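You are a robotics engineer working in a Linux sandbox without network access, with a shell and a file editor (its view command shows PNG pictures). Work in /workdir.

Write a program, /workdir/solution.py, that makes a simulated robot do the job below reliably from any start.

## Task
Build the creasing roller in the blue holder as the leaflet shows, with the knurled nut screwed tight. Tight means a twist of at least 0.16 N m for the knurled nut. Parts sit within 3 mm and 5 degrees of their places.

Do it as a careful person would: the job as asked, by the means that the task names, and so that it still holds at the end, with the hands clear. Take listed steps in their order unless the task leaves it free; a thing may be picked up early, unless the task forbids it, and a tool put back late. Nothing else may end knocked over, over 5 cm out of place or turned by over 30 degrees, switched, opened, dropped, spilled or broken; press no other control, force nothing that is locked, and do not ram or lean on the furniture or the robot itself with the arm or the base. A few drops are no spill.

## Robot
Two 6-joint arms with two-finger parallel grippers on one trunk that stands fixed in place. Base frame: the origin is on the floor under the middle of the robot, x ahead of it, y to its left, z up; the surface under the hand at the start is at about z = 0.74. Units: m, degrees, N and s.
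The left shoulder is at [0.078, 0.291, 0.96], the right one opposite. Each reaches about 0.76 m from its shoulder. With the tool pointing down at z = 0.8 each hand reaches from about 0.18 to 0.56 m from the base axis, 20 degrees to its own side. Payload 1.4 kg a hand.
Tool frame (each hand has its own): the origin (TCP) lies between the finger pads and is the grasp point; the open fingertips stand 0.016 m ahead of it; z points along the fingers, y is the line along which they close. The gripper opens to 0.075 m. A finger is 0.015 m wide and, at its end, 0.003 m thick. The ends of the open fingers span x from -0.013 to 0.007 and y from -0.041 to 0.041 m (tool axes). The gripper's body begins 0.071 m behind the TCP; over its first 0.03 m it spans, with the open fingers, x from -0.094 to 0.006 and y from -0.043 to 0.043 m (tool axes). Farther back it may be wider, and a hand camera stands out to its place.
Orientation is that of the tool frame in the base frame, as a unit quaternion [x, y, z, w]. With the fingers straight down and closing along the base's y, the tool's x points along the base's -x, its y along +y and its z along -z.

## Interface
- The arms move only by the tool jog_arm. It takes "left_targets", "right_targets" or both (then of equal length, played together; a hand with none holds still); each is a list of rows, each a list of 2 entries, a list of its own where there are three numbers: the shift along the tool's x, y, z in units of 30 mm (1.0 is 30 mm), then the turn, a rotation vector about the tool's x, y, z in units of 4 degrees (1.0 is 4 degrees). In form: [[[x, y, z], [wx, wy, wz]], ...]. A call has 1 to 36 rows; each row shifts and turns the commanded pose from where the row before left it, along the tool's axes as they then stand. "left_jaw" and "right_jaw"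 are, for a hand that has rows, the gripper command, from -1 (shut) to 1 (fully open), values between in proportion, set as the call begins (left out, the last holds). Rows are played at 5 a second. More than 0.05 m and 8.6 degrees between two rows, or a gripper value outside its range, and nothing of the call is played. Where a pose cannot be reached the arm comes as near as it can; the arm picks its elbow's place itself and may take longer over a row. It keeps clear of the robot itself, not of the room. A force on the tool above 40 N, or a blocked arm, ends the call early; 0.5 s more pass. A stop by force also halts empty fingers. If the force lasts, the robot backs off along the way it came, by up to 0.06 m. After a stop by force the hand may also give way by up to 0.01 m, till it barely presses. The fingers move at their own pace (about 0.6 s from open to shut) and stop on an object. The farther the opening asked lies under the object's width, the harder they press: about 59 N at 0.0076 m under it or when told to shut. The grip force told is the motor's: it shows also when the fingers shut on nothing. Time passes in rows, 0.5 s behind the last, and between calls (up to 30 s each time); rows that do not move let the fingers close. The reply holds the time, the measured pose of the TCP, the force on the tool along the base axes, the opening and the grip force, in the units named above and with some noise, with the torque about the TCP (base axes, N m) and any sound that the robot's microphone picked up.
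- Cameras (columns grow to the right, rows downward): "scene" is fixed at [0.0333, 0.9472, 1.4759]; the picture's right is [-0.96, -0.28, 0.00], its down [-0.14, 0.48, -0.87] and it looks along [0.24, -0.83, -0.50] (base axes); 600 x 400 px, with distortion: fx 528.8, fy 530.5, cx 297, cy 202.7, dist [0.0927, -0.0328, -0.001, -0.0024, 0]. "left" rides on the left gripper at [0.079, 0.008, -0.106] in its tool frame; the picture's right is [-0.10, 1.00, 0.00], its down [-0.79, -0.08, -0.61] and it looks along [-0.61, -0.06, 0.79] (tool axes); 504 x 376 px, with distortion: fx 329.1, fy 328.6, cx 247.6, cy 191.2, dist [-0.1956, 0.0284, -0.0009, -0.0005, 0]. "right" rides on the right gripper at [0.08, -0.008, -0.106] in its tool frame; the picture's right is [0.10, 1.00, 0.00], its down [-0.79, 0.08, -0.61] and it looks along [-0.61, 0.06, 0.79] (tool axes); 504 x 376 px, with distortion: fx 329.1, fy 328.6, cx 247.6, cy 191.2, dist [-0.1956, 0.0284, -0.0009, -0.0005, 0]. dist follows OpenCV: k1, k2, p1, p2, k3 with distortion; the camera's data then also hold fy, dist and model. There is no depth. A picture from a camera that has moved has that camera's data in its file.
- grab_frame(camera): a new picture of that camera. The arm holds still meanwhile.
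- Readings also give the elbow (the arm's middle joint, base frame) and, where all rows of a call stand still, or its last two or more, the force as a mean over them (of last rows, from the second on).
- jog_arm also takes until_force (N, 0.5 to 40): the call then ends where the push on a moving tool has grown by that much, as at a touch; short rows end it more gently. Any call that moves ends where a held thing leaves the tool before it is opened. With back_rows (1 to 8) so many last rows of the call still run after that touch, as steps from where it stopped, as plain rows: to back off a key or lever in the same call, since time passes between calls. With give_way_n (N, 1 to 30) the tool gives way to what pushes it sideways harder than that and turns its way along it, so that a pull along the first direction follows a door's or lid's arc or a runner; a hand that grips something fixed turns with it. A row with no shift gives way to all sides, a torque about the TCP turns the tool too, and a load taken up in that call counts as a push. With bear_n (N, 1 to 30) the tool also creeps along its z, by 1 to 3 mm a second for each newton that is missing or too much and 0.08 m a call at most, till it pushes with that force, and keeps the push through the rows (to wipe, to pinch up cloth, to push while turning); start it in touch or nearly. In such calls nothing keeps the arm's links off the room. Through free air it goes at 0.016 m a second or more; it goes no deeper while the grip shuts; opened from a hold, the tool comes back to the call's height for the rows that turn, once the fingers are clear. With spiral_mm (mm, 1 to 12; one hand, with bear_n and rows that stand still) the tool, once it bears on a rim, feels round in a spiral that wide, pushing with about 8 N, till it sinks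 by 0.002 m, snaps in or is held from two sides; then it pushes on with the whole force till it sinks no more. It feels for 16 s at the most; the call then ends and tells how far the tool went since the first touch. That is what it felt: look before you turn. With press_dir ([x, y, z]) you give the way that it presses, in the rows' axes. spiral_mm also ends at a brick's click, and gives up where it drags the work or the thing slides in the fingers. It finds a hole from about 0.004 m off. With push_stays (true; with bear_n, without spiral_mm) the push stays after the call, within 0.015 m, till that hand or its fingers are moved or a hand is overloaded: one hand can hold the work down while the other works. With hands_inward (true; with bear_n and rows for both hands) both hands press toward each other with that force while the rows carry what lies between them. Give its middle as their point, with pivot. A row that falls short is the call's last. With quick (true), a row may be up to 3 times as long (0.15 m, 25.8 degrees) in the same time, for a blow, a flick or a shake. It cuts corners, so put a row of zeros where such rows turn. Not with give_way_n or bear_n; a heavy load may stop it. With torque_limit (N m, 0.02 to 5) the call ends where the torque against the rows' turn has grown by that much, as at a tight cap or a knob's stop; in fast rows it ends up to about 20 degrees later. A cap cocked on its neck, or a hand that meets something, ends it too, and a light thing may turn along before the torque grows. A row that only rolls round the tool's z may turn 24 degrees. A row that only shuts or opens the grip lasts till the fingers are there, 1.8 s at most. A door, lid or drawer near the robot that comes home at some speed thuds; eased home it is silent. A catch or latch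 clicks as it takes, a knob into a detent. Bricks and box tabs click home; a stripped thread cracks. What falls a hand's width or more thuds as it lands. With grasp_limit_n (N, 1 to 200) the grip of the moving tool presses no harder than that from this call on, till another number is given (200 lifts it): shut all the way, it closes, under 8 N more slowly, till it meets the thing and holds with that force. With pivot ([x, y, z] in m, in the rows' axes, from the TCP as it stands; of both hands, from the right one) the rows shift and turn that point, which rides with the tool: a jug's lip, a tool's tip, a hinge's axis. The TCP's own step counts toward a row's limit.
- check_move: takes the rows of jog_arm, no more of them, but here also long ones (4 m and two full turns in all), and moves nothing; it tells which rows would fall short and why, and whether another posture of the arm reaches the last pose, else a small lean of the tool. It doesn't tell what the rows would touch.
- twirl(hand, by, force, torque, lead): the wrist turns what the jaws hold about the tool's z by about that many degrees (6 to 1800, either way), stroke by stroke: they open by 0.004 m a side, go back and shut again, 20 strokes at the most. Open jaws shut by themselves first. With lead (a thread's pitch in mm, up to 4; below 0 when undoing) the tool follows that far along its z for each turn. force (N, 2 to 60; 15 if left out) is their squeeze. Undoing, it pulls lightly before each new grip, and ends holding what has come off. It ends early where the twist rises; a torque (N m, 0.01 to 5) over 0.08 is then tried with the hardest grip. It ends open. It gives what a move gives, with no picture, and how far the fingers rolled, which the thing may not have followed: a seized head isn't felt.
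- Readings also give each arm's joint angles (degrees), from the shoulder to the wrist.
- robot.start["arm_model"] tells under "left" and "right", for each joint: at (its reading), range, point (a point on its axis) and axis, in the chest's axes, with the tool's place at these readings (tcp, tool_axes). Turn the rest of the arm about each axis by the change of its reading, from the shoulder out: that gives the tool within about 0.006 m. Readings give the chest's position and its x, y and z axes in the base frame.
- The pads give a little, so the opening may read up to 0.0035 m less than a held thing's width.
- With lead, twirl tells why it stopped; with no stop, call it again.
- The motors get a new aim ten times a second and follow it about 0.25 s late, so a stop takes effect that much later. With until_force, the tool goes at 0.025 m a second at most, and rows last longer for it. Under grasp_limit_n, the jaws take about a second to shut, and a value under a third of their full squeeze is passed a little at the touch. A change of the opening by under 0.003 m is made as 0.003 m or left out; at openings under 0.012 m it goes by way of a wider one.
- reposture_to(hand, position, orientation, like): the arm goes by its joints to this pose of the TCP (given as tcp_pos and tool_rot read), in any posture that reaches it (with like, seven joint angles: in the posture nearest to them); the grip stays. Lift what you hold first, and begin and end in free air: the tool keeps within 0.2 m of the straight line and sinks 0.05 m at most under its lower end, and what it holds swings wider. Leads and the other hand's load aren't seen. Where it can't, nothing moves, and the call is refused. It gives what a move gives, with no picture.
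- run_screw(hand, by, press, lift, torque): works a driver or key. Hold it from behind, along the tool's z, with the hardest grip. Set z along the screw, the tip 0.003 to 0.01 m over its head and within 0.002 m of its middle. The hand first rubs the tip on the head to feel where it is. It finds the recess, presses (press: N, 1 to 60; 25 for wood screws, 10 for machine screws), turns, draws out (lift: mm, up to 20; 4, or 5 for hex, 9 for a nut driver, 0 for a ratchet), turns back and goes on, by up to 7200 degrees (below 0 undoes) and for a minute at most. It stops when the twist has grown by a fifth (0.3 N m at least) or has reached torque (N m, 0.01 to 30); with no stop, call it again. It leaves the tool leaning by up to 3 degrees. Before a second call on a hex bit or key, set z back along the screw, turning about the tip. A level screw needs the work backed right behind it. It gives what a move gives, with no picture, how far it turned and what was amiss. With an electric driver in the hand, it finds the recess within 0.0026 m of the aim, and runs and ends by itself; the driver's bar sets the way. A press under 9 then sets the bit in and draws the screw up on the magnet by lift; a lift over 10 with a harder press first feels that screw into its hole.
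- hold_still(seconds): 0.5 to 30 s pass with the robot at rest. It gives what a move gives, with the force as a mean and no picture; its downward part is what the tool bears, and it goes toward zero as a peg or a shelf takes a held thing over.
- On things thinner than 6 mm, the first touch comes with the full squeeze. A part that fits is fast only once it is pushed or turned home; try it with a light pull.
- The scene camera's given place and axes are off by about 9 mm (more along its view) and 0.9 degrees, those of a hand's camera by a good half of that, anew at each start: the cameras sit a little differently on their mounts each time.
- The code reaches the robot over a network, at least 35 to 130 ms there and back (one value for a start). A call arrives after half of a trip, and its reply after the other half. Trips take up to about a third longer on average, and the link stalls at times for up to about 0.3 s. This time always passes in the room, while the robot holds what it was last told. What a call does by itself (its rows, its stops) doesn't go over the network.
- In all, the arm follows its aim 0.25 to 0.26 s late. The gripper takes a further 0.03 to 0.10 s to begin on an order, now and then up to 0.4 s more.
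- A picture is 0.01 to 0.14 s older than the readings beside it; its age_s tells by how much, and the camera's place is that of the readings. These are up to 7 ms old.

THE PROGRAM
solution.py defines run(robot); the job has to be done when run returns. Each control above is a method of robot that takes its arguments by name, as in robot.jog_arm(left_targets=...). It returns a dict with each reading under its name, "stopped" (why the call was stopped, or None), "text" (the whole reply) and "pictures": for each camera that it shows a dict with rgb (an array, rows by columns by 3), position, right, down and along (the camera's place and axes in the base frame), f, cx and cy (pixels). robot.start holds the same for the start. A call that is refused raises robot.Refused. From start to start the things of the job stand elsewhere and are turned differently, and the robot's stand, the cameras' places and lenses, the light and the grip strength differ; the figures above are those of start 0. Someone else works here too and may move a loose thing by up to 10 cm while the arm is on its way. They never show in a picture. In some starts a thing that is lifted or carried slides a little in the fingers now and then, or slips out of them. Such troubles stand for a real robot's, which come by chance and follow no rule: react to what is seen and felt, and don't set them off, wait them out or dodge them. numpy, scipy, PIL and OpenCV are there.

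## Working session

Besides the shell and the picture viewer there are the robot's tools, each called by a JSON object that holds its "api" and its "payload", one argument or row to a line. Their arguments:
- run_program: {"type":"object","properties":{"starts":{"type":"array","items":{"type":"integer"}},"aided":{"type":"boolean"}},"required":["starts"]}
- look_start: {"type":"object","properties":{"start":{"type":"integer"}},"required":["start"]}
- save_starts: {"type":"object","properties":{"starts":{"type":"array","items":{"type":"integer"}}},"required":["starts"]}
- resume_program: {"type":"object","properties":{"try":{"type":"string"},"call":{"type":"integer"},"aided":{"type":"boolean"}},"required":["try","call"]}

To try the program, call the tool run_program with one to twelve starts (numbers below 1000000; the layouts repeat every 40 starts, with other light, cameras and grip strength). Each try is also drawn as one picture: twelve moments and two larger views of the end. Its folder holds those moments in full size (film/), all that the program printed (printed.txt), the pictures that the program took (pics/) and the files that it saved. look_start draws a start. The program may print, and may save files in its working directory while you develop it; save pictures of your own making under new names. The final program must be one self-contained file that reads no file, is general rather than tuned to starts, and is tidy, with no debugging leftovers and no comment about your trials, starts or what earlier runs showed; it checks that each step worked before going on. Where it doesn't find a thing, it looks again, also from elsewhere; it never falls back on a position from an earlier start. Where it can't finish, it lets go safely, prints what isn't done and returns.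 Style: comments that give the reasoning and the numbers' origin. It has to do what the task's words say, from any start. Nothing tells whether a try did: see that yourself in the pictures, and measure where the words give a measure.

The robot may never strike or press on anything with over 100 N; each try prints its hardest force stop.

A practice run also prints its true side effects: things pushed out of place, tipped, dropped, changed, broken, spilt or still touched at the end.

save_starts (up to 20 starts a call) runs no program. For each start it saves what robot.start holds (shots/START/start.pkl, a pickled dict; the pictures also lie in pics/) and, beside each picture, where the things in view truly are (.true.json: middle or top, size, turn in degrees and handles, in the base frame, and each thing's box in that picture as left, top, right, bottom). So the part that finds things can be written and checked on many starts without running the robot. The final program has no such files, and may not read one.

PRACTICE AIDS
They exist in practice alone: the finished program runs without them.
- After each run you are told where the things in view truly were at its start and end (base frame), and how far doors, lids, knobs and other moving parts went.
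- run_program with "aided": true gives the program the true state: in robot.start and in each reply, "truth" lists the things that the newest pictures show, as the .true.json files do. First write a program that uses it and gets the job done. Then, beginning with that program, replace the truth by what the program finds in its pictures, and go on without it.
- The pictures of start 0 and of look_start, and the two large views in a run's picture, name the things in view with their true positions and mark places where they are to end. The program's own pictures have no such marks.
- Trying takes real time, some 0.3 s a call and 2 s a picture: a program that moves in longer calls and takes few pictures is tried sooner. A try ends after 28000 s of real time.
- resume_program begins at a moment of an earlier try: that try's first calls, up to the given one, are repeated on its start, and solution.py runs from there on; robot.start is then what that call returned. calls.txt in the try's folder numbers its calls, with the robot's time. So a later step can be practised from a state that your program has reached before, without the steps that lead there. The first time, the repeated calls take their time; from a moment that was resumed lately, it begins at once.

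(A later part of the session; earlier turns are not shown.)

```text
truly, at the start (base frame, m): steel spindle middle [0.446, 0.118, 0.824], turned -102.0 degrees; feed wheel middle [0.306, 0.103, 0.749], turned 17.0 degrees; short spacer middle [0.249, -0.113, 0.748], turned 116.0 degrees; creasing wheel middle [0.423, -0.179, 0.747], turned 145.0 degrees; long spacer middle [0.435, -0.073, 0.756], turned 11.0 degrees; creasing wheel middle [0.243, 0.018, 0.747], turned 16.0 degrees; steel collar middle [0.448, 0.041, 0.746], turned -17.0 degrees; knurled nut middle [0.493, -0.203, 0.747], turned -92.0 degrees; spindle block middle [0.446, 0.118, 0.755], turned -102.0 degrees; gusset envelope right flap middle [0.349, 0.381, 0.741], turned to -0.0 degrees (shut 90.0, open 0.0); gusset envelope right gusset middle [0.349, 0.41, 0.741], turned to -0.0 degrees (shut 90.0, open 0.0); gusset envelope bottom gusset middle [0.281, 0.5, 0.741], turned to 0.0 degrees (shut 90.0, open 0.0); gusset envelope middle [0.349, 0.5, 0.741], turned -90.0 degrees; gusset envelope bottom flap middle [0.233, 0.5, 0.741], turned to 0.0 degrees (shut 90.0, open 0.0); gusset envelope top gusset middle [0.419, 0.5, 0.741], turned to 0.0 degrees (shut 90.0, open 0.0); leaflet middle [0.688, -0.008, 0.873], turned -85.0 degrees
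truly, at the end (base frame, m): steel spindle middle [0.387, 0.0, 0.828], turned -93.0 degrees; feed wheel middle [0.387, 0.0, 0.789], turned 9.0 degrees; short spacer middle [0.387, 0.0, 0.806], turned 147.0 degrees; creasing wheel middle [0.388, 0.0, 0.821], turned 165.0 degrees; long spacer middle [0.387, 0.0, 0.844], turned 16.0 degrees; creasing wheel middle [0.387, 0.0, 0.867], turned 41.0 degrees; steel collar middle [0.387, 0.0, 0.88], turned -49.0 degrees; knurled nut middle [0.387, 0.0, 0.894], turned -66.0 degrees; gusset envelope right flap middle [0.349, 0.381, 0.741], turned to -0.0 degrees (shut 90.0, open 0.0); gusset envelope right gusset middle [0.349, 0.41, 0.741], turned to -0.0 degrees (shut 90.0, open 0.0); gusset envelope middle [0.349, 0.5, 0.741], turned -90.0 degrees; gusset envelope top gusset middle [0.419, 0.5, 0.741], turned to 0.0 degrees (shut 90.0, open 0.0); gusset envelope left gusset middle [0.349, 0.59, 0.741], turned to -0.0 degrees (shut 90.0, open 0.0); gusset envelope top flap middle [0.455, 0.5, 0.741], turned to 0.0 degrees (shut 90.0, open 0.0); gusset envelope tab middle [0.492, 0.5, 0.741], turned to 0.0 degrees (shut 90.0, open 0.0); spindle block middle [0.442, 0.119, 0.755], turned -102.0 degrees
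truly, parts that move: gusset envelope right flap turns from 90 (shut) to 0 (open) degrees: -0 at the start, -0 to -0 on the way, -0 at the end; gusset envelope right gusset turns from 90 (shut) to 0 (open) degrees: -0 at the start, -0 to -0 on the way, -0 at the end; gusset envelope bottom gusset turns from 90 (shut) to 0 (open) degrees: 0 at the start, 0 to 0 on the way, 0 at the end; gusset envelope bottom flap turns from 90 (shut) to 0 (open) degrees: 0 at the start, 0 to 0 on the way, 0 at the end; gusset envelope top gusset turns from 90 (shut) to 0 (open) degrees: 0 at the start, 0 to 0 on the way, 0 at the end; gusset envelope top flap turns from 90 (shut) to 0 (open) degrees: 0 at the start, 0 to 0 on the way, 0 at the end; gusset envelope tab turns from 90 (shut) to 0 (open) degrees: 0 at the start, 0 to 0 on the way, 0 at the end; gusset envelope left gusset turns from 90 (shut) to 0 (open) degrees: -0 at the start, -0 to -0 on the way, -0 at the end
The creasing roller is built and its nut is tight.

start 206: the program ran to its end; ended at 782 s after 453 calls; force stops 0; side effects: none; picture: runs/031_start206/film.png
truly, at the start (base frame, m): steel spindle middle [0.454, 0.208, 0.824], turned -108.0 degrees; feed wheel middle [0.379, 0.008, 0.749], turned 178.0 degrees; short spacer middle [0.459, -0.188, 0.748], turned 121.0 degrees; creasing wheel middle [0.448, -0.057, 0.747], turned 104.0 degrees; long spacer middle [0.597, -0.033, 0.756], turned -31.0 degrees; creasing wheel middle [0.552, 0.109, 0.747], turned 153.0 degrees; steel collar middle [0.301, 0.032, 0.746], turned 161.0 degrees; knurled nut middle [0.365, 0.276, 0.747], turned 169.0 degrees; spindle block middle [0.454, 0.208, 0.755], turned -108.0 degrees; gusset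 envelope right flap middle [0.399, 0.431, 0.741], turned to -0.0 degrees (shut 90.0, open 0.0); gusset envelope right gusset middle [0.399, 0.46, 0.741], turned to -0.0 degrees (shut 90.0, open 0.0)
truly, at the end (base frame, m): steel spindle middle [0.437, 0.05, 0.828], turned -93.0 degrees; feed wheel middle [0.437, 0.05, 0.789], turned 173.0 degrees; short spacer middle [0.437, 0.05, 0.806], turned 144.0 degrees; creasing wheel middle [0.437, 0.05, 0.821], turned 107.0 degrees; long spacer middle [0.437, 0.05, 0.844], turned -20.0 degrees; creasing wheel middle [0.437, 0.051, 0.867], turned 134.0 degrees; steel collar middle [0.437, 0.051, 0.88], turned 169.0 degrees; knurled nut middle [0.437, 0.05, 0.894], turned 136.0 degrees; gusset envelope right flap middle [0.399, 0.431, 0.741], turned to -0.0 degrees (shut 90.0, open 0.0); gusset envelope right gusset middle [0.399, 0.46, 0.741], turned to -0.0 degrees (shut 90.0, open 0.0); gusset envelope bottom flap middle [0.283, 0.55, 0.741], turned to 0.0 degrees (shut 90.0, open 0.0); gusset envelope bottom gusset middle [0.331, 0.55, 0.741], turned to 0.0 degrees (shut 90.0, open 0.0); gusset envelope middle [0.399, 0.55, 0.741], turned -90.0 degrees; spindle block middle [0.451, 0.208, 0.755], turned -108.0 degrees; gusset envelope top gusset middle [0.469, 0.55, 0.741], turned to 0.0 degrees (shut 90.0, open 0.0); gusset envelope left gusset middle [0.399, 0.64, 0.741], turned to -0.0 degrees (shut 90.0, open 0.0)
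truly, parts that move: gusset envelope right flap turns from 90 (shut) to 0 (open) degrees: -0 at the start, -0 to -0 on the way, -0 at the end; gusset envelope right gusset turns from 90 (shut) to 0 (open) degrees: -0 at the start, -0 to -0 on the way, -0 at the end; gusset envelope bottom flap turns from 90 (shut) to 0 (open) degrees: 0 at the start, 0 to 0 on the way, 0 at the end; gusset envelope bottom gusset turns from 90 (shut) to 0 (open) degrees: 0 at the start, 0 to 0 on the way, 0 at the end; gusset envelope top gusset turns from 90 (shut) to 0 (open) degrees: 0 at the start, 0 to 0 on the way, 0 at the end; gusset envelope top flap turns from 90 (shut) to 0 (open) degrees: 0 at the start, 0 to 0 on the way, 0 at the end; gusset envelope tab turns from 90 (shut) to 0 (open) degrees: 0 at the start, 0 to 0 on the way, 0 at the end; gusset envelope left gusset turns from 90 (shut) to 0 (open) degrees: -0 at the start, -0 to -0 on the way, -0 at the end
The creasing roller is built and its nut is tight.

start 207: the program ran to its end; ended at 888 s after 517 calls; force stops 0; side effects: none; picture: runs/031_start207/film.png
truly, at the start (base frame, m): steel spindle middle [0.335, 0.133, 0.824], turned -108.0 degrees; feed wheel middle [0.552, 0.072, 0.749], turned -149.0 degrees; short spacer middle [0.477, -0.135, 0.748], turned -80.0 degrees; creasing wheel middle [0.308, -0.095, 0.747], turned 164.0 degrees; long spacer middle [0.498, -0.063, 0.756], turned 84.0 degrees; creasing wheel middle [0.206, -0.231, 0.747], turned -52.0 degrees; steel collar middle [0.308, -0.015, 0.746], turned 39.0 degrees; knurled nut middle [0.244, -0.096, 0.747], turned 1.0 degrees; spindle block middle [0.335, 0.133, 0.755], turned -108.0 degrees; gusset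 envelope right flap middle [0.349, 0.381, 0.741], turned to -0.0 degrees (shut 90.0, open 0.0); gusset envelope right gusset middle [0.349, 0.41, 0.741], turned to -0.0 degrees (shut 90.0, open 0.0); leaflet middle [0.718, -0.066, 0.873], turned -89.0 degrees
truly, at the end (base frame, m): steel spindle middle [0.387, 0.0, 0.828], turned -93.0 degrees; feed wheel middle [0.387, 0.0, 0.789], turned -171.0 degrees; short spacer middle [0.387, 0.0, 0.806], turned -63.0 degrees; creasing wheel middle [0.387, 0.0, 0.821], turned 164.0 degrees; long spacer middle [0.387, 0.0, 0.844], turned 94.0 degrees; creasing wheel middle [0.388, 0.0, 0.867], turned -37.0 degrees; steel collar middle [0.387, 0.0, 0.88], turned 120.0 degrees; knurled nut middle [0.387, 0.0, 0.894], turned 35.0 degrees; gusset envelope right flap middle [0.349, 0.381, 0.741], turned to -0.0 degrees (shut 90.0, open 0.0); gusset envelope right gusset middle [0.349, 0.41, 0.741], turned to -0.0 degrees (shut 90.0, open 0.0); gusset envelope bottom flap middle [0.233, 0.5, 0.741], turned to 0.0 degrees (shut 90.0, open 0.0); gusset envelope bottom gusset middle [0.281, 0.5, 0.741], turned to 0.0 degrees (shut 90.0, open 0.0); gusset envelope middle [0.349, 0.5, 0.741], turned -90.0 degrees; gusset envelope top gusset middle [0.419, 0.5, 0.741], turned to 0.0 degrees (shut 90.0, open 0.0); gusset envelope left gusset middle [0.349, 0.59, 0.741], turned to -0.0 degrees (shut 90.0, open 0.0); gusset envelope top flap middle [0.455, 0.5, 0.741], turned to 0.0 degrees (shut 90.0, open 0.0)
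truly, parts that move: gusset envelope right flap turns from 90 (shut) to 0 (open) degrees: -0 at the start, -0 to -0 on the way, -0 at the end; gusset envelope right gusset turns from 90 (shut) to 0 (open) degrees: -0 at the start, -0 to -0 on the way, -0 at the end; gusset envelope bottom flap turns from 90 (shut) to 0 (open) degrees: 0 at the start, 0 to 0 on the way, 0 at the end; gusset envelope top gusset turns from 90 (shut) to 0 (open) degrees: 0 at the start, 0 to 0 on the way, 0 at the end; gusset envelope top flap turns from 90 (shut) to 0 (open) degrees: 0 at the start, 0 to 0 on the way, 0 at the end; gusset envelope bottom gusset turns from 90 (shut) to 0 (open) degrees: 0 at the start, 0 to 0 on the way, 0 at the end; gusset envelope tab turns from 90 (shut) to 0 (open) degrees: 0 at the start, 0 to 0 on the way, 0 at the end; gusset envelope left gusset turns from 90 (shut) to 0 (open) degrees: -0 at the start, -0 to -0 on the way, -0 at the end
The creasing roller is built and its nut is tight.

start 208: the program ran to its end; ended at 788 s after 478 calls; force stops 0; side effects: none; picture: runs/031_start208/film.png
truly, at the start (base frame, m): steel spindle middle [0.343, 0.122, 0.824], turned -107.0 degrees; feed wheel middle [0.524, -0.101, 0.749], turned 37.0 degrees; short spacer middle [0.234, -0.164, 0.748], turned -80.0 degrees; creasing wheel middle [0.288, -0.105, 0.747], turned -173.0 degrees; long spacer middle [0.428, -0.153, 0.756], turned -128.0 degrees; creasing wheel middle [0.273, 0.009, 0.747], turned -93.0 degrees; steel collar middle [0.439, 0.024, 0.746], turned -156.0 degrees; knurled nut middle [0.315, -0.29, 0.747], turned 112.0 degrees; spindle block middle [0.343, 0.122, 0.755], turned -107.0 degrees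; gusset envelope right flap middle [0.349, 0.331, 0.741], turned to -0.0 degrees (shut 90.0, open 0.0); leaflet middle [0.702, -0.095, 0.873], turned -96.0 degrees; gusset envelope right gusset middle [0.349, 0.36, 0.741], turned to -0.0 degrees (shut 90.0, open 0.0)
truly, at the end (base frame, m): steel spindle middle [0.387, -0.05, 0.828], turned -93.0 degrees; feed wheel middle [0.387, -0.05, 0.789], turned 48.0 degrees; short spacer middle [0.387, -0.05, 0.806], turned -141.0 degrees; creasing wheel middle [0.388, -0.05, 0.867], turned -180.0 degrees; long spacer middle [0.387, -0.049, 0.844], turned -115.0 degrees; creasing wheel middle [0.387, -0.05, 0.821], turned -115.0 degrees; steel collar middle [0.387, -0.05, 0.88], turned -132.0 degrees; knurled nut middle [0.387, -0.05, 0.894], turned 144.0 degrees; gusset envelope bottom flap middle [0.233, 0.45, 0.741], turned to 0.0 degrees (shut 90.0, open 0.0); gusset envelope bottom gusset middle [0.281, 0.45, 0.741], turned to 0.0 degrees (shut 90.0, open 0.0); gusset envelope right gusset middle [0.349, 0.36, 0.741], turned to -0.0 degrees (shut 90.0, open 0.0); gusset envelope right flap middle [0.349, 0.331, 0.741], turned to -0.0 degrees (shut 90.0, open 0.0); gusset envelope middle [0.349, 0.45, 0.741], turned -90.0 degrees; gusset envelope top gusset middle [0.419, 0.45, 0.741], turned to 0.0 degrees (shut 90.0, open 0.0); gusset envelope top flap middle [0.455, 0.45, 0.741], turned to 0.0 degrees (shut 90.0, open 0.0); gusset envelope tab middle [0.492, 0.45, 0.741], turned to 0.0 degrees (shut 90.0, open 0.0)
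truly, parts that move: gusset envelope right flap turns from 90 (shut) to 0 (open) degrees: -0 at the start, -0 to -0 on the way, -0 at the end; gusset envelope right gusset turns from 90 (shut) to 0 (open) degrees: -0 at the start, -0 to -0 on the way, -0 at the end; gusset envelope bottom gusset turns from 90 (shut) to 0 (open) degrees: 0 at the start, 0 to 0 on the way, 0 at the end; gusset envelope bottom flap turns from 90 (shut) to 0 (open) degrees: 0 at the start, 0 to 0 on the way, 0 at the end; gusset envelope top gusset turns from 90 (shut) to 0 (open) degrees: 0 at the start, 0 to 0 on the way, 0 at the end; gusset envelope top flap turns from 90 (shut) to 0 (open) degrees: 0 at the start, 0 to 0 on the way, 0 at the end; gusset envelope tab turns from 90 (shut) to 0 (open) degrees: 0 at the start, 0 to 0 on the way, 0 at the end; gusset envelope left gusset turns from 90 (shut) to 0 (open) degrees: -0 at the start, -0 to -0 on the way, -0 at the end
The creasing roller is built and its nut is tight.

start 209: the program ran to its end; ended at 733 s after 441 calls; force stops 0; side effects: none; picture: runs/031_start209/film.png
truly, at the start (base frame, m): steel spindle middle [0.479, 0.123, 0.824], turned -66.0 degrees; feed wheel middle [0.339, -0.043, 0.749], turned -130.0 degrees; short spacer middle [0.515, -0.239, 0.748], turned -157.0 degrees; creasing wheel middle [0.254, 0.058, 0.747], turned 39.0 degrees; long spacer middle [0.393, 0.091, 0.756], turned 32.0 degrees; creasing wheel middle [0.397, -0.148, 0.747], turned -62.0 degrees; steel collar middle [0.333, -0.272, 0.746], turned -33.0 degrees; knurled nut middle [0.323, -0.128, 0.747], turned -173.0 degrees; spindle block middle [0.479, 0.123, 0.755], turned -66.0 degrees;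 gusset envelope right flap middle [0.399, 0.331, 0.741], turned to -0.0 degrees (shut 90.0, open 0.0); gusset envelope right gusset middle [0.399, 0.36, 0.741], turned to -0.0 degrees (shut 90.0, open 0.0)
truly, at the end (base frame, m): steel spindle middle [0.437, -0.05, 0.828], turned -93.0 degrees; feed wheel middle [0.437, -0.05, 0.789], turned -175.0 degrees; short spacer middle [0.437, -0.05, 0.806], turned -135.0 degrees; creasing wheel middle [0.437, -0.05, 0.867], turned -7.0 degrees; long spacer middle [0.437, -0.05, 0.844], turned 13.0 degrees; creasing wheel middle [0.437, -0.05, 0.821], turned -45.0 degrees; steel collar middle [0.437, -0.05, 0.88], turned -5.0 degrees; knurled nut middle [0.437, -0.05, 0.894], turned -177.0 degrees; spindle block middle [0.476, 0.125, 0.755], turned -66.0 degrees
truly, parts that move: gusset envelope right flap turns from 90 (shut) to 0 (open) degrees: -0 at the start, -0 to -0 on the way, -0 at the end; gusset envelope right gusset turns from 90 (shut) to 0 (open) degrees: -0 at the start, -0 to -0 on the way, -0 at the end; gusset envelope bottom flap turns from 90 (shut) to 0 (open) degrees: 0 at the start, 0 to 0 on the way, 0 at the end; gusset envelope bottom gusset turns from 90 (shut) to 0 (open) degrees: 0 at the start, 0 to 0 on the way, 0 at the end; gusset envelope top gusset turns from 90 (shut) to 0 (open) degrees: 0 at the start, 0 to 0 on the way, 0 at the end; gusset envelope top flap turns from 90 (shut) to 0 (open) degrees: 0 at the start, 0 to 0 on the way, 0 at the end; gusset envelope tab turns from 90 (shut) to 0 (open) degrees: 0 at the start, 0 to 0 on the way, 0 at the end; gusset envelope left gusset turns from 90 (shut) to 0 (open) degrees: -0 at the start, -0 to -0 on the way, -0 at the end
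The creasing roller is built and its nut is tight.

start 210: the program ran to its end; ended at 826 s after 484 calls; force stops 1, the hardest at 40 N; side effects: none; picture: runs/031_start210/film.png
truly, at the start (base frame, m): steel spindle middle [0.484, 0.119, 0.824], turned -73.0 degrees; feed wheel middle [0.36, -0.06, 0.749], turned -162.0 degrees; short spacer middle [0.354, -0.129, 0.748], turned 91.0 degrees; creasing wheel middle [0.565, -0.168, 0.747], turned 149.0 degrees; long spacer middle [0.341, 0.04, 0.756], turned 63.0 degrees; creasing wheel middle [0.407, -0.195, 0.747], turned 137.0 degrees; steel collar middle [0.608, 0.005, 0.746], turned -112.0 degrees; knurled nut middle [0.321, -0.261, 0.747], turned -32.0 degrees; spindle block middle [0.484, 0.119, 0.755], turned -73.0 degrees; gusset envelope right flap middle [0.449, 0.331, 0.741], turned to -0.0 degrees (shut 90.0, open 0.0); gusset envelope right gusset middle [0.449, 0.36, 0.741], turned to -0.0 degrees (shut 90.0, open 0.0); gusset envelope bottom flap middle [0.333, 0.45, 0.741], turned to 0.0 degrees (shut 90.0, open 0.0); gusset envelope bottom gusset middle [0.381, 0.45, 0.741], turned to 0.0 degrees (shut 90.0, open 0.0); gusset envelope middle [0.449, 0.45, 0.741], turned -90.0 degrees
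truly, at the end (base frame, m): steel spindle middle [0.487, -0.05, 0.828], turned -93.0 degrees; feed wheel middle [0.487, -0.05, 0.789], turned -176.0 degrees; short spacer middle [0.486, -0.05, 0.806], turned 85.0 degrees; creasing wheel middle [0.487, -0.05, 0.821], turned 158.0 degrees; long spacer middle [0.487, -0.05, 0.844], turned 38.0 degrees; creasing wheel middle [0.487, -0.05, 0.867], turned 148.0 degrees; steel collar middle [0.487, -0.05, 0.88], turned -154.0 degrees; knurled nut middle [0.487, -0.05, 0.894], turned -14.0 degrees; gusset envelope bottom gusset middle [0.381, 0.45, 0.741], turned to 0.0 degrees (shut 90.0, open 0.0); gusset envelope right gusset middle [0.449, 0.36, 0.741], turned to -0.0 degrees (shut 90.0, open 0.0); gusset envelope right flap middle [0.449, 0.331, 0.741], turned to -0.0 degrees (shut 90.0, open 0.0); gusset envelope middle [0.449, 0.45, 0.741], turned -90.0 degrees; gusset envelope top gusset middle [0.519, 0.45, 0.741], turned to 0.0 degrees (shut 90.0, open 0.0); gusset envelope top flap middle [0.555, 0.45, 0.741], turned to 0.0 degrees (shut 90.0, open 0.0); spindle block middle [0.478, 0.121, 0.755], turned -73.0 degrees; gusset envelope tab middle [0.592, 0.45, 0.741], turned to 0.0 degrees (shut 90.0, open 0.0)
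truly, parts that move: gusset envelope right flap turns from 90 (shut) to 0 (open) degrees: -0 at the start, -0 to -0 on the way, -0 at the end; gusset envelope right gusset turns from 90 (shut) to 0 (open) degrees: -0 at the start, -0 to -0 on the way, -0 at the end; gusset envelope bottom flap turns from 90 (shut) to 0 (open) degrees: 0 at the start, 0 to 0 on the way, 0 at the end; gusset envelope bottom gusset turns from 90 (shut) to 0 (open) degrees: 0 at the start, 0 to 0 on the way, 0 at the end; gusset envelope top gusset turns from 90 (shut) to 0 (open) degrees: 0 at the start, 0 to 0 on the way, 0 at the end; gusset envelope top flap turns from 90 (shut) to 0 (open) degrees: 0 at the start, 0 to 0 on the way, 0 at the end; gusset envelope tab turns from 90 (shut) to 0 (open) degrees: 0 at the start, 0 to 0 on the way, 0 at the end; gusset envelope left gusset turns from 90 (shut) to 0 (open) degrees: -0 at the start, -0 to -0 on the way, -0 at the end
The creasing roller is built and its nut is tight.

start 211: the program ran to its end; ended at 346 s after 222 calls; force stops 0; side effects: none; picture: runs/031_start211/film.png
truly, at the start (base frame, m): steel spindle middle [0.491, 0.232, 0.824], turned -99.0 degrees; feed wheel middle [0.377, 0.017, 0.749], turned -104.0 degrees; short spacer middle [0.306, 0.112, 0.748], turned 38.0 degrees; creasing wheel middle [0.469, -0.097, 0.747], turned 64.0 degrees; long spacer middle [0.281, 0.202, 0.756], turned 41.0 degrees; creasing wheel middle [0.5, -0.234, 0.747], turned 91.0 degrees; steel collar middle [0.511, 0.021, 0.746], turned 97.0 degrees; knurled nut middle [0.4, -0.161, 0.747], turned -150.0 degrees; spindle block middle [0.491, 0.232, 0.755], turned -99.0 degrees; gusset envelope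 right flap middle [0.399, 0.481, 0.741], turned to -0.0 degrees (shut 90.0, open 0.0); gusset envelope right gusset middle [0.399, 0.51, 0.741], turned to -0.0 degrees (shut 90.0, open 0.0); gusset envelope bottom gusset middle [0.331, 0.6, 0.741], turned to 0.0 degrees (shut 90.0, open 0.0); gusset envelope bottom flap middle [0.283, 0.6, 0.741], turned to 0.0 degrees (shut 90.0, open 0.0); gusset envelope middle [0.399, 0.6, 0.741], turned -90.0 degrees; leaflet middle [0.648, 0.131, 0.873], turned -89.0 degrees; gusset envelope top gusset middle [0.469, 0.6, 0.741], turned to 0.0 degrees (shut 90.0, open 0.0)
truly, at the end (base frame, m): steel spindle middle [0.437, 0.1, 0.828], turned -90.0 degrees; feed wheel middle [0.437, 0.1, 0.789], turned -65.0 degrees; short spacer middle [0.437, 0.1, 0.806], turned 37.0 degrees; creasing wheel middle [0.437, 0.1, 0.821], turned 79.0 degrees; long spacer middle [0.311, 0.002, 0.756], turned 45.0 degrees; creasing wheel middle [0.5, -0.234, 0.747], turned 91.0 degrees; steel collar middle [0.511, 0.021, 0.746], turned 97.0 degrees; knurled nut middle [0.4, -0.161, 0.747], turned -150.0 degrees; gusset envelope bottom flap middle [0.283, 0.6, 0.741], turned to 0.0 degrees (shut 90.0, open 0.0); gusset envelope bottom gusset middle [0.331, 0.6, 0.741], turned to 0.0 degrees (shut 90.0, open 0.0); gusset envelope middle [0.399, 0.6, 0.741], turned -90.0 degrees; spindle block middle [0.488, 0.232, 0.755], turned -99.0 degrees; gusset envelope top gusset middle [0.469, 0.6, 0.741], turned to 0.0 degrees (shut 90.0, open 0.0); gusset envelope top flap middle [0.505, 0.6, 0.741], turned to 0.0 degrees (shut 90.0, open 0.0); gusset envelope left gusset middle [0.399, 0.69, 0.741], turned to -0.0 degrees (shut 90.0, open 0.0); gusset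 envelope left flap middle [0.399, 0.719, 0.741], turned to -0.0 degrees (shut 90.0, open 0.0)
truly, parts that move: gusset envelope right flap turns from 90 (shut) to 0 (open) degrees: -0 at the start, -0 to -0 on the way, -0 at the end; gusset envelope right gusset turns from 90 (shut) to 0 (open) degrees: -0 at the start, -0 to -0 on the way, -0 at the end; gusset envelope bottom gusset turns from 90 (shut) to 0 (open) degrees: 0 at the start, 0 to 0 on the way, 0 at the end; gusset envelope bottom flap turns from 90 (shut) to 0 (open) degrees: 0 at the start, 0 to 0 on the way, 0 at the end; gusset envelope top gusset turns from 90 (shut) to 0 (open) degrees: 0 at the start, 0 to 0 on the way, 0 at the end; gusset envelope top flap turns from 90 (shut) to 0 (open) degrees: 0 at the start, 0 to 0 on the way, 0 at the end; gusset envelope tab turns from 90 (shut) to 0 (open) degrees: 0 at the start, 0 to 0 on the way, 0 at the end; gusset envelope left gusset turns from 90 (shut) to 0 (open) degrees: -0 at the start, -0 to -0 on the way, -0 at the end
Could not put the long spacer on: the long spacer sits badly in the fingers.
Not done: put the long spacer on; put the creasing wheel on; put the steel collar on; put the knurled nut on; screw the nut tight; take the hands away.

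start 212: the program ran to its end; ended at 827 s after 502 calls; force stops 0; side effects: none; picture: runs/031_start212/film.png
truly, at the start (base frame, m): steel spindle middle [0.405, 0.144, 0.824], turned -96.0 degrees; feed wheel middle [0.259, 0.209, 0.749], turned 91.0 degrees; short spacer middle [0.285, -0.08, 0.748], turned -125.0 degrees; creasing wheel middle [0.413, -0.127, 0.747], turned 148.0 degrees; long spacer middle [0.462, 0.044, 0.756], turned 81.0 degrees; creasing wheel middle [0.442, -0.222, 0.747], turned 119.0 degrees; steel collar middle [0.456, -0.038, 0.746], turned -147.0 degrees; knurled nut middle [0.344, -0.224, 0.747], turned 98.0 degrees; spindle block middle [0.405, 0.144, 0.755], turned -96.0 degrees; gusset envelope right flap middle [0.349, 0.381, 0.741], turned to -0.0 degrees (shut 90.0, open 0.0); gusset envelope right gusset middle [0.349, 0.41, 0.741], turned to -0.0 degrees (shut 90.0, open 0.0); leaflet middle [0.688, 0.046, 0.873], turned -101.0 degrees; gusset envelope middle [0.349, 0.5, 0.741], turned -90.0 degrees
truly, at the end (base frame, m): steel spindle middle [0.387, 0.0, 0.828], turned -93.0 degrees; feed wheel middle [0.387, 0.0, 0.789], turned 106.0 degrees; short spacer middle [0.387, 0.0, 0.806], turned -112.0 degrees; creasing wheel middle [0.387, 0.0, 0.821], turned 161.0 degrees; long spacer middle [0.387, 0.0, 0.844], turned 54.0 degrees; creasing wheel middle [0.387, 0.0, 0.867], turned 146.0 degrees; steel collar middle [0.387, 0.0, 0.88], turned -124.0 degrees; knurled nut middle [0.387, 0.0, 0.894], turned 119.0 degrees; gusset envelope right flap middle [0.349, 0.381, 0.741], turned to -0.0 degrees (shut 90.0, open 0.0); gusset envelope right gusset middle [0.349, 0.41, 0.741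], turned to -0.0 degrees (shut 90.0, open 0.0); gusset envelope middle [0.349, 0.5, 0.741], turned -90.0 degrees; gusset envelope top gusset middle [0.419, 0.5, 0.741], turned to 0.0 degrees (shut 90.0, open 0.0); gusset envelope top flap middle [0.454, 0.5, 0.741], turned to 0.0 degrees (shut 90.0, open 0.0); spindle block middle [0.402, 0.144, 0.755], turned -96.0 degrees; gusset envelope tab middle [0.492, 0.5, 0.741], turned to 0.0 degrees (shut 90.0, open 0.0)
truly, parts that move: gusset envelope right flap turns from 90 (shut) to 0 (open) degrees: -0 at the start, -0 to -0 on the way, -0 at the end; gusset envelope right gusset turns from 90 (shut) to 0 (open) degrees: -0 at the start, -0 to -0 on the way, -0 at the end; gusset envelope top gusset turns from 90 (shut) to 0 (open) degrees: 0 at the start, 0 to 0 on the way, 0 at the end; gusset envelope top flap turns from 90 (shut) to 0 (open) degrees: 0 at the start, 0 to 0 on the way, 0 at the end; gusset envelope tab turns from 90 (shut) to 0 (open) degrees: 0 at the start, 0 to 0 on the way, 0 at the end; gusset envelope bottom gusset turns from 90 (shut) to 0 (open) degrees: 0 at the start, 0 to 0 on the way, 0 at the end; gusset envelope bottom flap turns from 90 (shut) to 0 (open) degrees: 0 at the start, 0 to 0 on the way, 0 at the end; gusset envelope left gusset turns from 90 (shut) to 0 (open) degrees: -0 at the start, -0 to -0 on the way, -0 at the end
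The creasing roller is built and its nut is tight.

start 213: the program ran to its end; ended at 787 s after 470 calls; force stops 0; side effects: none; picture: runs/031_start213/film.png
truly, at the start (base frame, m): steel spindle middle [0.375, 0.022, 0.824], turned -78.0 degrees; feed wheel middle [0.502, -0.159, 0.749], turned 132.0 degrees; short spacer middle [0.213, -0.109, 0.748], turned -65.0 degrees; creasing wheel middle [0.443, -0.361, 0.747], turned -84.0 degrees; long spacer middle [0.374, 0.131, 0.756], turned -110.0 degrees; creasing wheel middle [0.426, -0.205, 0.747], turned 167.0 degrees; steel collar middle [0.339, -0.185, 0.746], turned 49.0 degrees; knurled nut middle [0.459, 0.019, 0.747], turned 152.0 degrees; gusset envelope bottom gusset middle [0.281, 0.4, 0.741], turned to 0.0 degrees (shut 90.0, open 0.0); gusset envelope bottom flap middle [0.233, 0.4, 0.741], turned to 0.0 degrees (shut 90.0, open 0.0); gusset envelope middle [0.349, 0.4, 0.741], turned -90.0 degrees; gusset envelope left gusset middle [0.349, 0.49, 0.741], turned to -0.0 degrees (shut 90.0, open 0.0); gusset envelope left flap middle [0.349, 0.519, 0.741], turned to -0.0 degrees (shut 90.0, open 0.0); gusset envelope right gusset middle [0.349, 0.31, 0.741], turned to -0.0 degrees (shut 90.0, open 0.0); gusset envelope top gusset middle [0.419, 0.4, 0.741], turned to 0.0 degrees (shut 90.0, open 0.0); gusset envelope right flap middle [0.349, 0.281, 0.741], turned to -0.0 degrees (shut 90.0, open 0.0)
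truly, at the end (base frame, m): steel spindle middle [0.387, -0.1, 0.828], turned -93.0 degrees; feed wheel middle [0.387, -0.1, 0.789], turned 142.0 degrees; short spacer middle [0.387, -0.1, 0.806], turned -44.0 degrees; creasing wheel middle [0.387, -0.1, 0.867], turned -47.0 degrees; long spacer middle [0.387, -0.1, 0.844], turned -137.0 degrees; creasing wheel middle [0.387, -0.1, 0.821], turned -180.0 degrees; steel collar middle [0.387, -0.101, 0.88], turned 85.0 degrees; knurled nut middle [0.387, -0.1, 0.894], turned 156.0 degrees; gusset envelope bottom flap middle [0.233, 0.4, 0.741], turned to 0.0 degrees (shut 90.0, open 0.0); gusset envelope bottom gusset middle [0.281, 0.4, 0.741], turned to 0.0 degrees (shut 90.0, open 0.0); gusset envelope middle [0.349, 0.4, 0.741], turned -90.0 degrees; gusset envelope right gusset middle [0.349, 0.31, 0.741], turned to -0.0 degrees (shut 90.0, open 0.0); gusset envelope right flap middle [0.349, 0.281, 0.741], turned to -0.0 degrees (shut 90.0, open 0.0); gusset envelope top gusset middle [0.419, 0.4, 0.741], turned to 0.0 degrees (shut 90.0, open 0.0); gusset envelope top flap middle [0.455, 0.4, 0.741], turned to 0.0 degrees (shut 90.0, open 0.0); gusset envelope tab middle [0.492, 0.4, 0.741], turned to 0.0 degrees (shut 90.0, open 0.0)
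truly, parts that move: gusset envelope bottom gusset turns from 90 (shut) to 0 (open) degrees: 0 at the start, 0 to 0 on the way, 0 at the end; gusset envelope bottom flap turns from 90 (shut) to 0 (open) degrees: 0 at the start, 0 to 0 on the way, 0 at the end; gusset envelope left gusset turns from 90 (shut) to 0 (open) degrees: -0 at the start, -0 to -0 on the way, -0 at the end; gusset envelope left flap turns from 90 (shut) to 0 (open) degrees: -0 at the start, -0 to -0 on the way, -0 at the end; gusset envelope right gusset turns from 90 (shut) to 0 (open) degrees: -0 at the start, -0 to -0 on the way, -0 at the end; gusset envelope top gusset turns from 90 (shut) to 0 (open) degrees: 0 at the start, 0 to 0 on the way, 0 at the end; gusset envelope right flap turns from 90 (shut) to 0 (open) degrees: -0 at the start, -0 to -0 on the way, -0 at the end; gusset envelope top flap turns from 90 (shut) to 0 (open) degrees: 0 at the start, 0 to 0 on the way, 0 at the end
The creasing roller is built and its nut is tight.
```

```bash
cd /workdir; ls; ls runs | tail -20; wc -l src/*.py; cat runs/031_start204/notes.txt | tail -60; cat runs/031_start204/printed.txt
```

```text
dev
pics
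runs
shots
solution.py
src
src_v1
src_v2
start0
v
028_start113
028_start115
029_start102
029_start103
029_start106
029_start113
030_start120
030_start121
031_start202
031_start203
031_start204
031_start205
031_start206
031_start207
031_start208
031_start209
031_start210
031_start211
031_start212
031_start213
  233 src/a_base.py
  391 src/b_vision.py
  197 src/c_map.py
  279 src/d_motion.py
  321 src/e_job.py
  350 src/f_steps.py
   26 src/z_dev.py
 1797 total
30 checkpoint 0 None
30 spindle left 1.09 15
40   grasp 0.0108
41   held [-0.22  0.29  0.    0.   12.89] 0.925 at [397.39 298.67 747.44] [([0.401, 0.296, 0.824], 0, -124.0)]
44   held [-0.39 -0.29 -1.93 -0.75 12.94] 0.9 at [435.95 104.96 803.79] [([0.437, 0.103, 0.882], 1, -179.0)]
49   stray holder
49   held [-0.01 -0.02  0.    0.   12.95] 0.9 at [434.17 103.1  776.59] [([0.436, 0.101, 0.855], 1, 180.0)]
49   aimed [ 0.13  0.06 24.6 ]
59   sits spindle 1.0 1.0 [([0.437, 0.1, 0.828], 0, -180.0)]
59 checkpoint 1 None
59 feed wheel left 0.43 10 None
68   grasp 0.0437
69   held [-0.02 -0.34  0.    0.    6.48] 0.875 at [402.53 204.69 739.88] [([0.406, 0.202, 0.749], 0, -165.0)]
73   held [ 0.01 -0.01  0.    0.    6.5 ] 0.975 at [453.94 139.5  925.44] [([0.457, 0.137, 0.935], 0, -132.0)]
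73   tip True [ 0.11 -0.25  0.  ] [434.52 102.75 904.4 ] [([0.437, 0.1, 0.828], 0, -180.0)]
80   held [0.01 0.01 0.   0.   6.48] 1.0 at [434.24 102.46 908.65] [([0.437, 0.1, 0.918], 0, -132.0)]
80   aimed [-0.28 -0.31  4.25]
94   down [-4.45 -0.41] 0.074
97   sits feed wheel 1.0 1.0 [([0.437, 0.1, 0.789], 0, -128.0)]
97 checkpoint 2 None
97 short spacer right 2.0 30 None
107   grasp 0.0245
108   held [-1.04  0.23  0.    0.    6.37] 1.0 at [ 491.36 -116.34  740.41] [([0.493, -0.118, 0.748], 0, -177.0)]
112   held [-0.02 -0.04  0.    0.    6.35] 1.0 at [412.96 123.65 927.14] [([0.416, 0.123, 0.935], 0, -154.0)]
112   tip True [ 0.28 -0.31  0.  ] [434.39 102.16 904.4 ] [([0.437, 0.1, 0.828], 0, -180.0)]
118   held [-0.04  0.03  0.    0.    6.37] 1.0 at [434.   102.07 906.92] [([0.437, 0.101, 0.915], 0, -154.0)]
119   aimed [-0.07 -0.04  3.39]
135   down [-7.71  0.47] 0.0855
138   sits short spacer 1.0 1.0 [([0.437, 0.101, 0.806], 0, -159.0)]
138 checkpoint 3 None
138 creasing wheel left 1.3 20 None
142   not there creasing wheel [0.59 0.12 0.  ]
142 creasing wheel right 2.0 30 None
152   grasp 0.0463
153   held [-1.17  0.34  0.    0.    6.34] 1.0 at [ 408.31 -219.5   740.15] [([0.41, -0.222, 0.747], 0, -147.0), ([0.596, 0.032, 0.747], 0, -76.0)]
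155   stopped: stopped in row 4 (right hand): the held thing left the tool; the commanded pose is now the measured one
155 the creasing wheel slipped out of the fingers
157 creasing wheel left 2.27 30 None
167   grasp 0.0466
168   held [-0.29 -0.28  0.    0.    6.46] 1.0 at [593.52  35.14 739.85] [([0.414, -0.227, 0.747], 0, -158.0), ([0.596, 0.032, 0.747], 0, -75.0)]
172   held [-0.45 -0.06 -0.65 -1.36  6.5 ] 1.0 at [452.25 139.93 927.76] [([0.414, -0.227, 0.747], 0, -158.0), ([0.453, 0.138, 0.935], 2, -67.0)]
172   tip True [ 0.56 -0.11  0.  ] [435.2  102.41 904.4 ] [([0.437, 0.1, 0.828], 0, -180.0)]
178   held [-0.02 -0.03  0.    0.    6.52] 1.0 at [433.37 102.06 904.63] [([0.414, -0.227, 0.747], 0, -158.0), ([0.434, 0.1, 0.912], 1, -67.0)]
183   aimed [-0.34 -0.31  2.6 ]
199   down [-0.49 -0.6 ] 0.085
202   sits creasing wheel 1.0 1.0 [([0.414, -0.227, 0.747], 0, -158.0), ([0.437, 0.1, 0.821], 0, -67.0)]
202 checkpoint 4 None
202 long spacer left 0.16 10 None
212   grasp 0.0245
213   held [-0.05  0.6   0.    0.    6.39] 0.85 at [503.01  68.49 739.93] [([0.505, 0.065, 0.756], 0, -69.0)]
217   held [ -0.54  -0.84  -0.63 -11.97   6.42] 0.325 at [449.82 130.75 928.71] [([0.452, 0.129, 0.945], 0, -99.0)]
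Could not put the long spacer on: the long spacer sits badly in the fingers.
Not done: put the long spacer on; put the creasing wheel on; put the steel collar on; put the knurled nut on; screw the nut tight; take the hands away.
```

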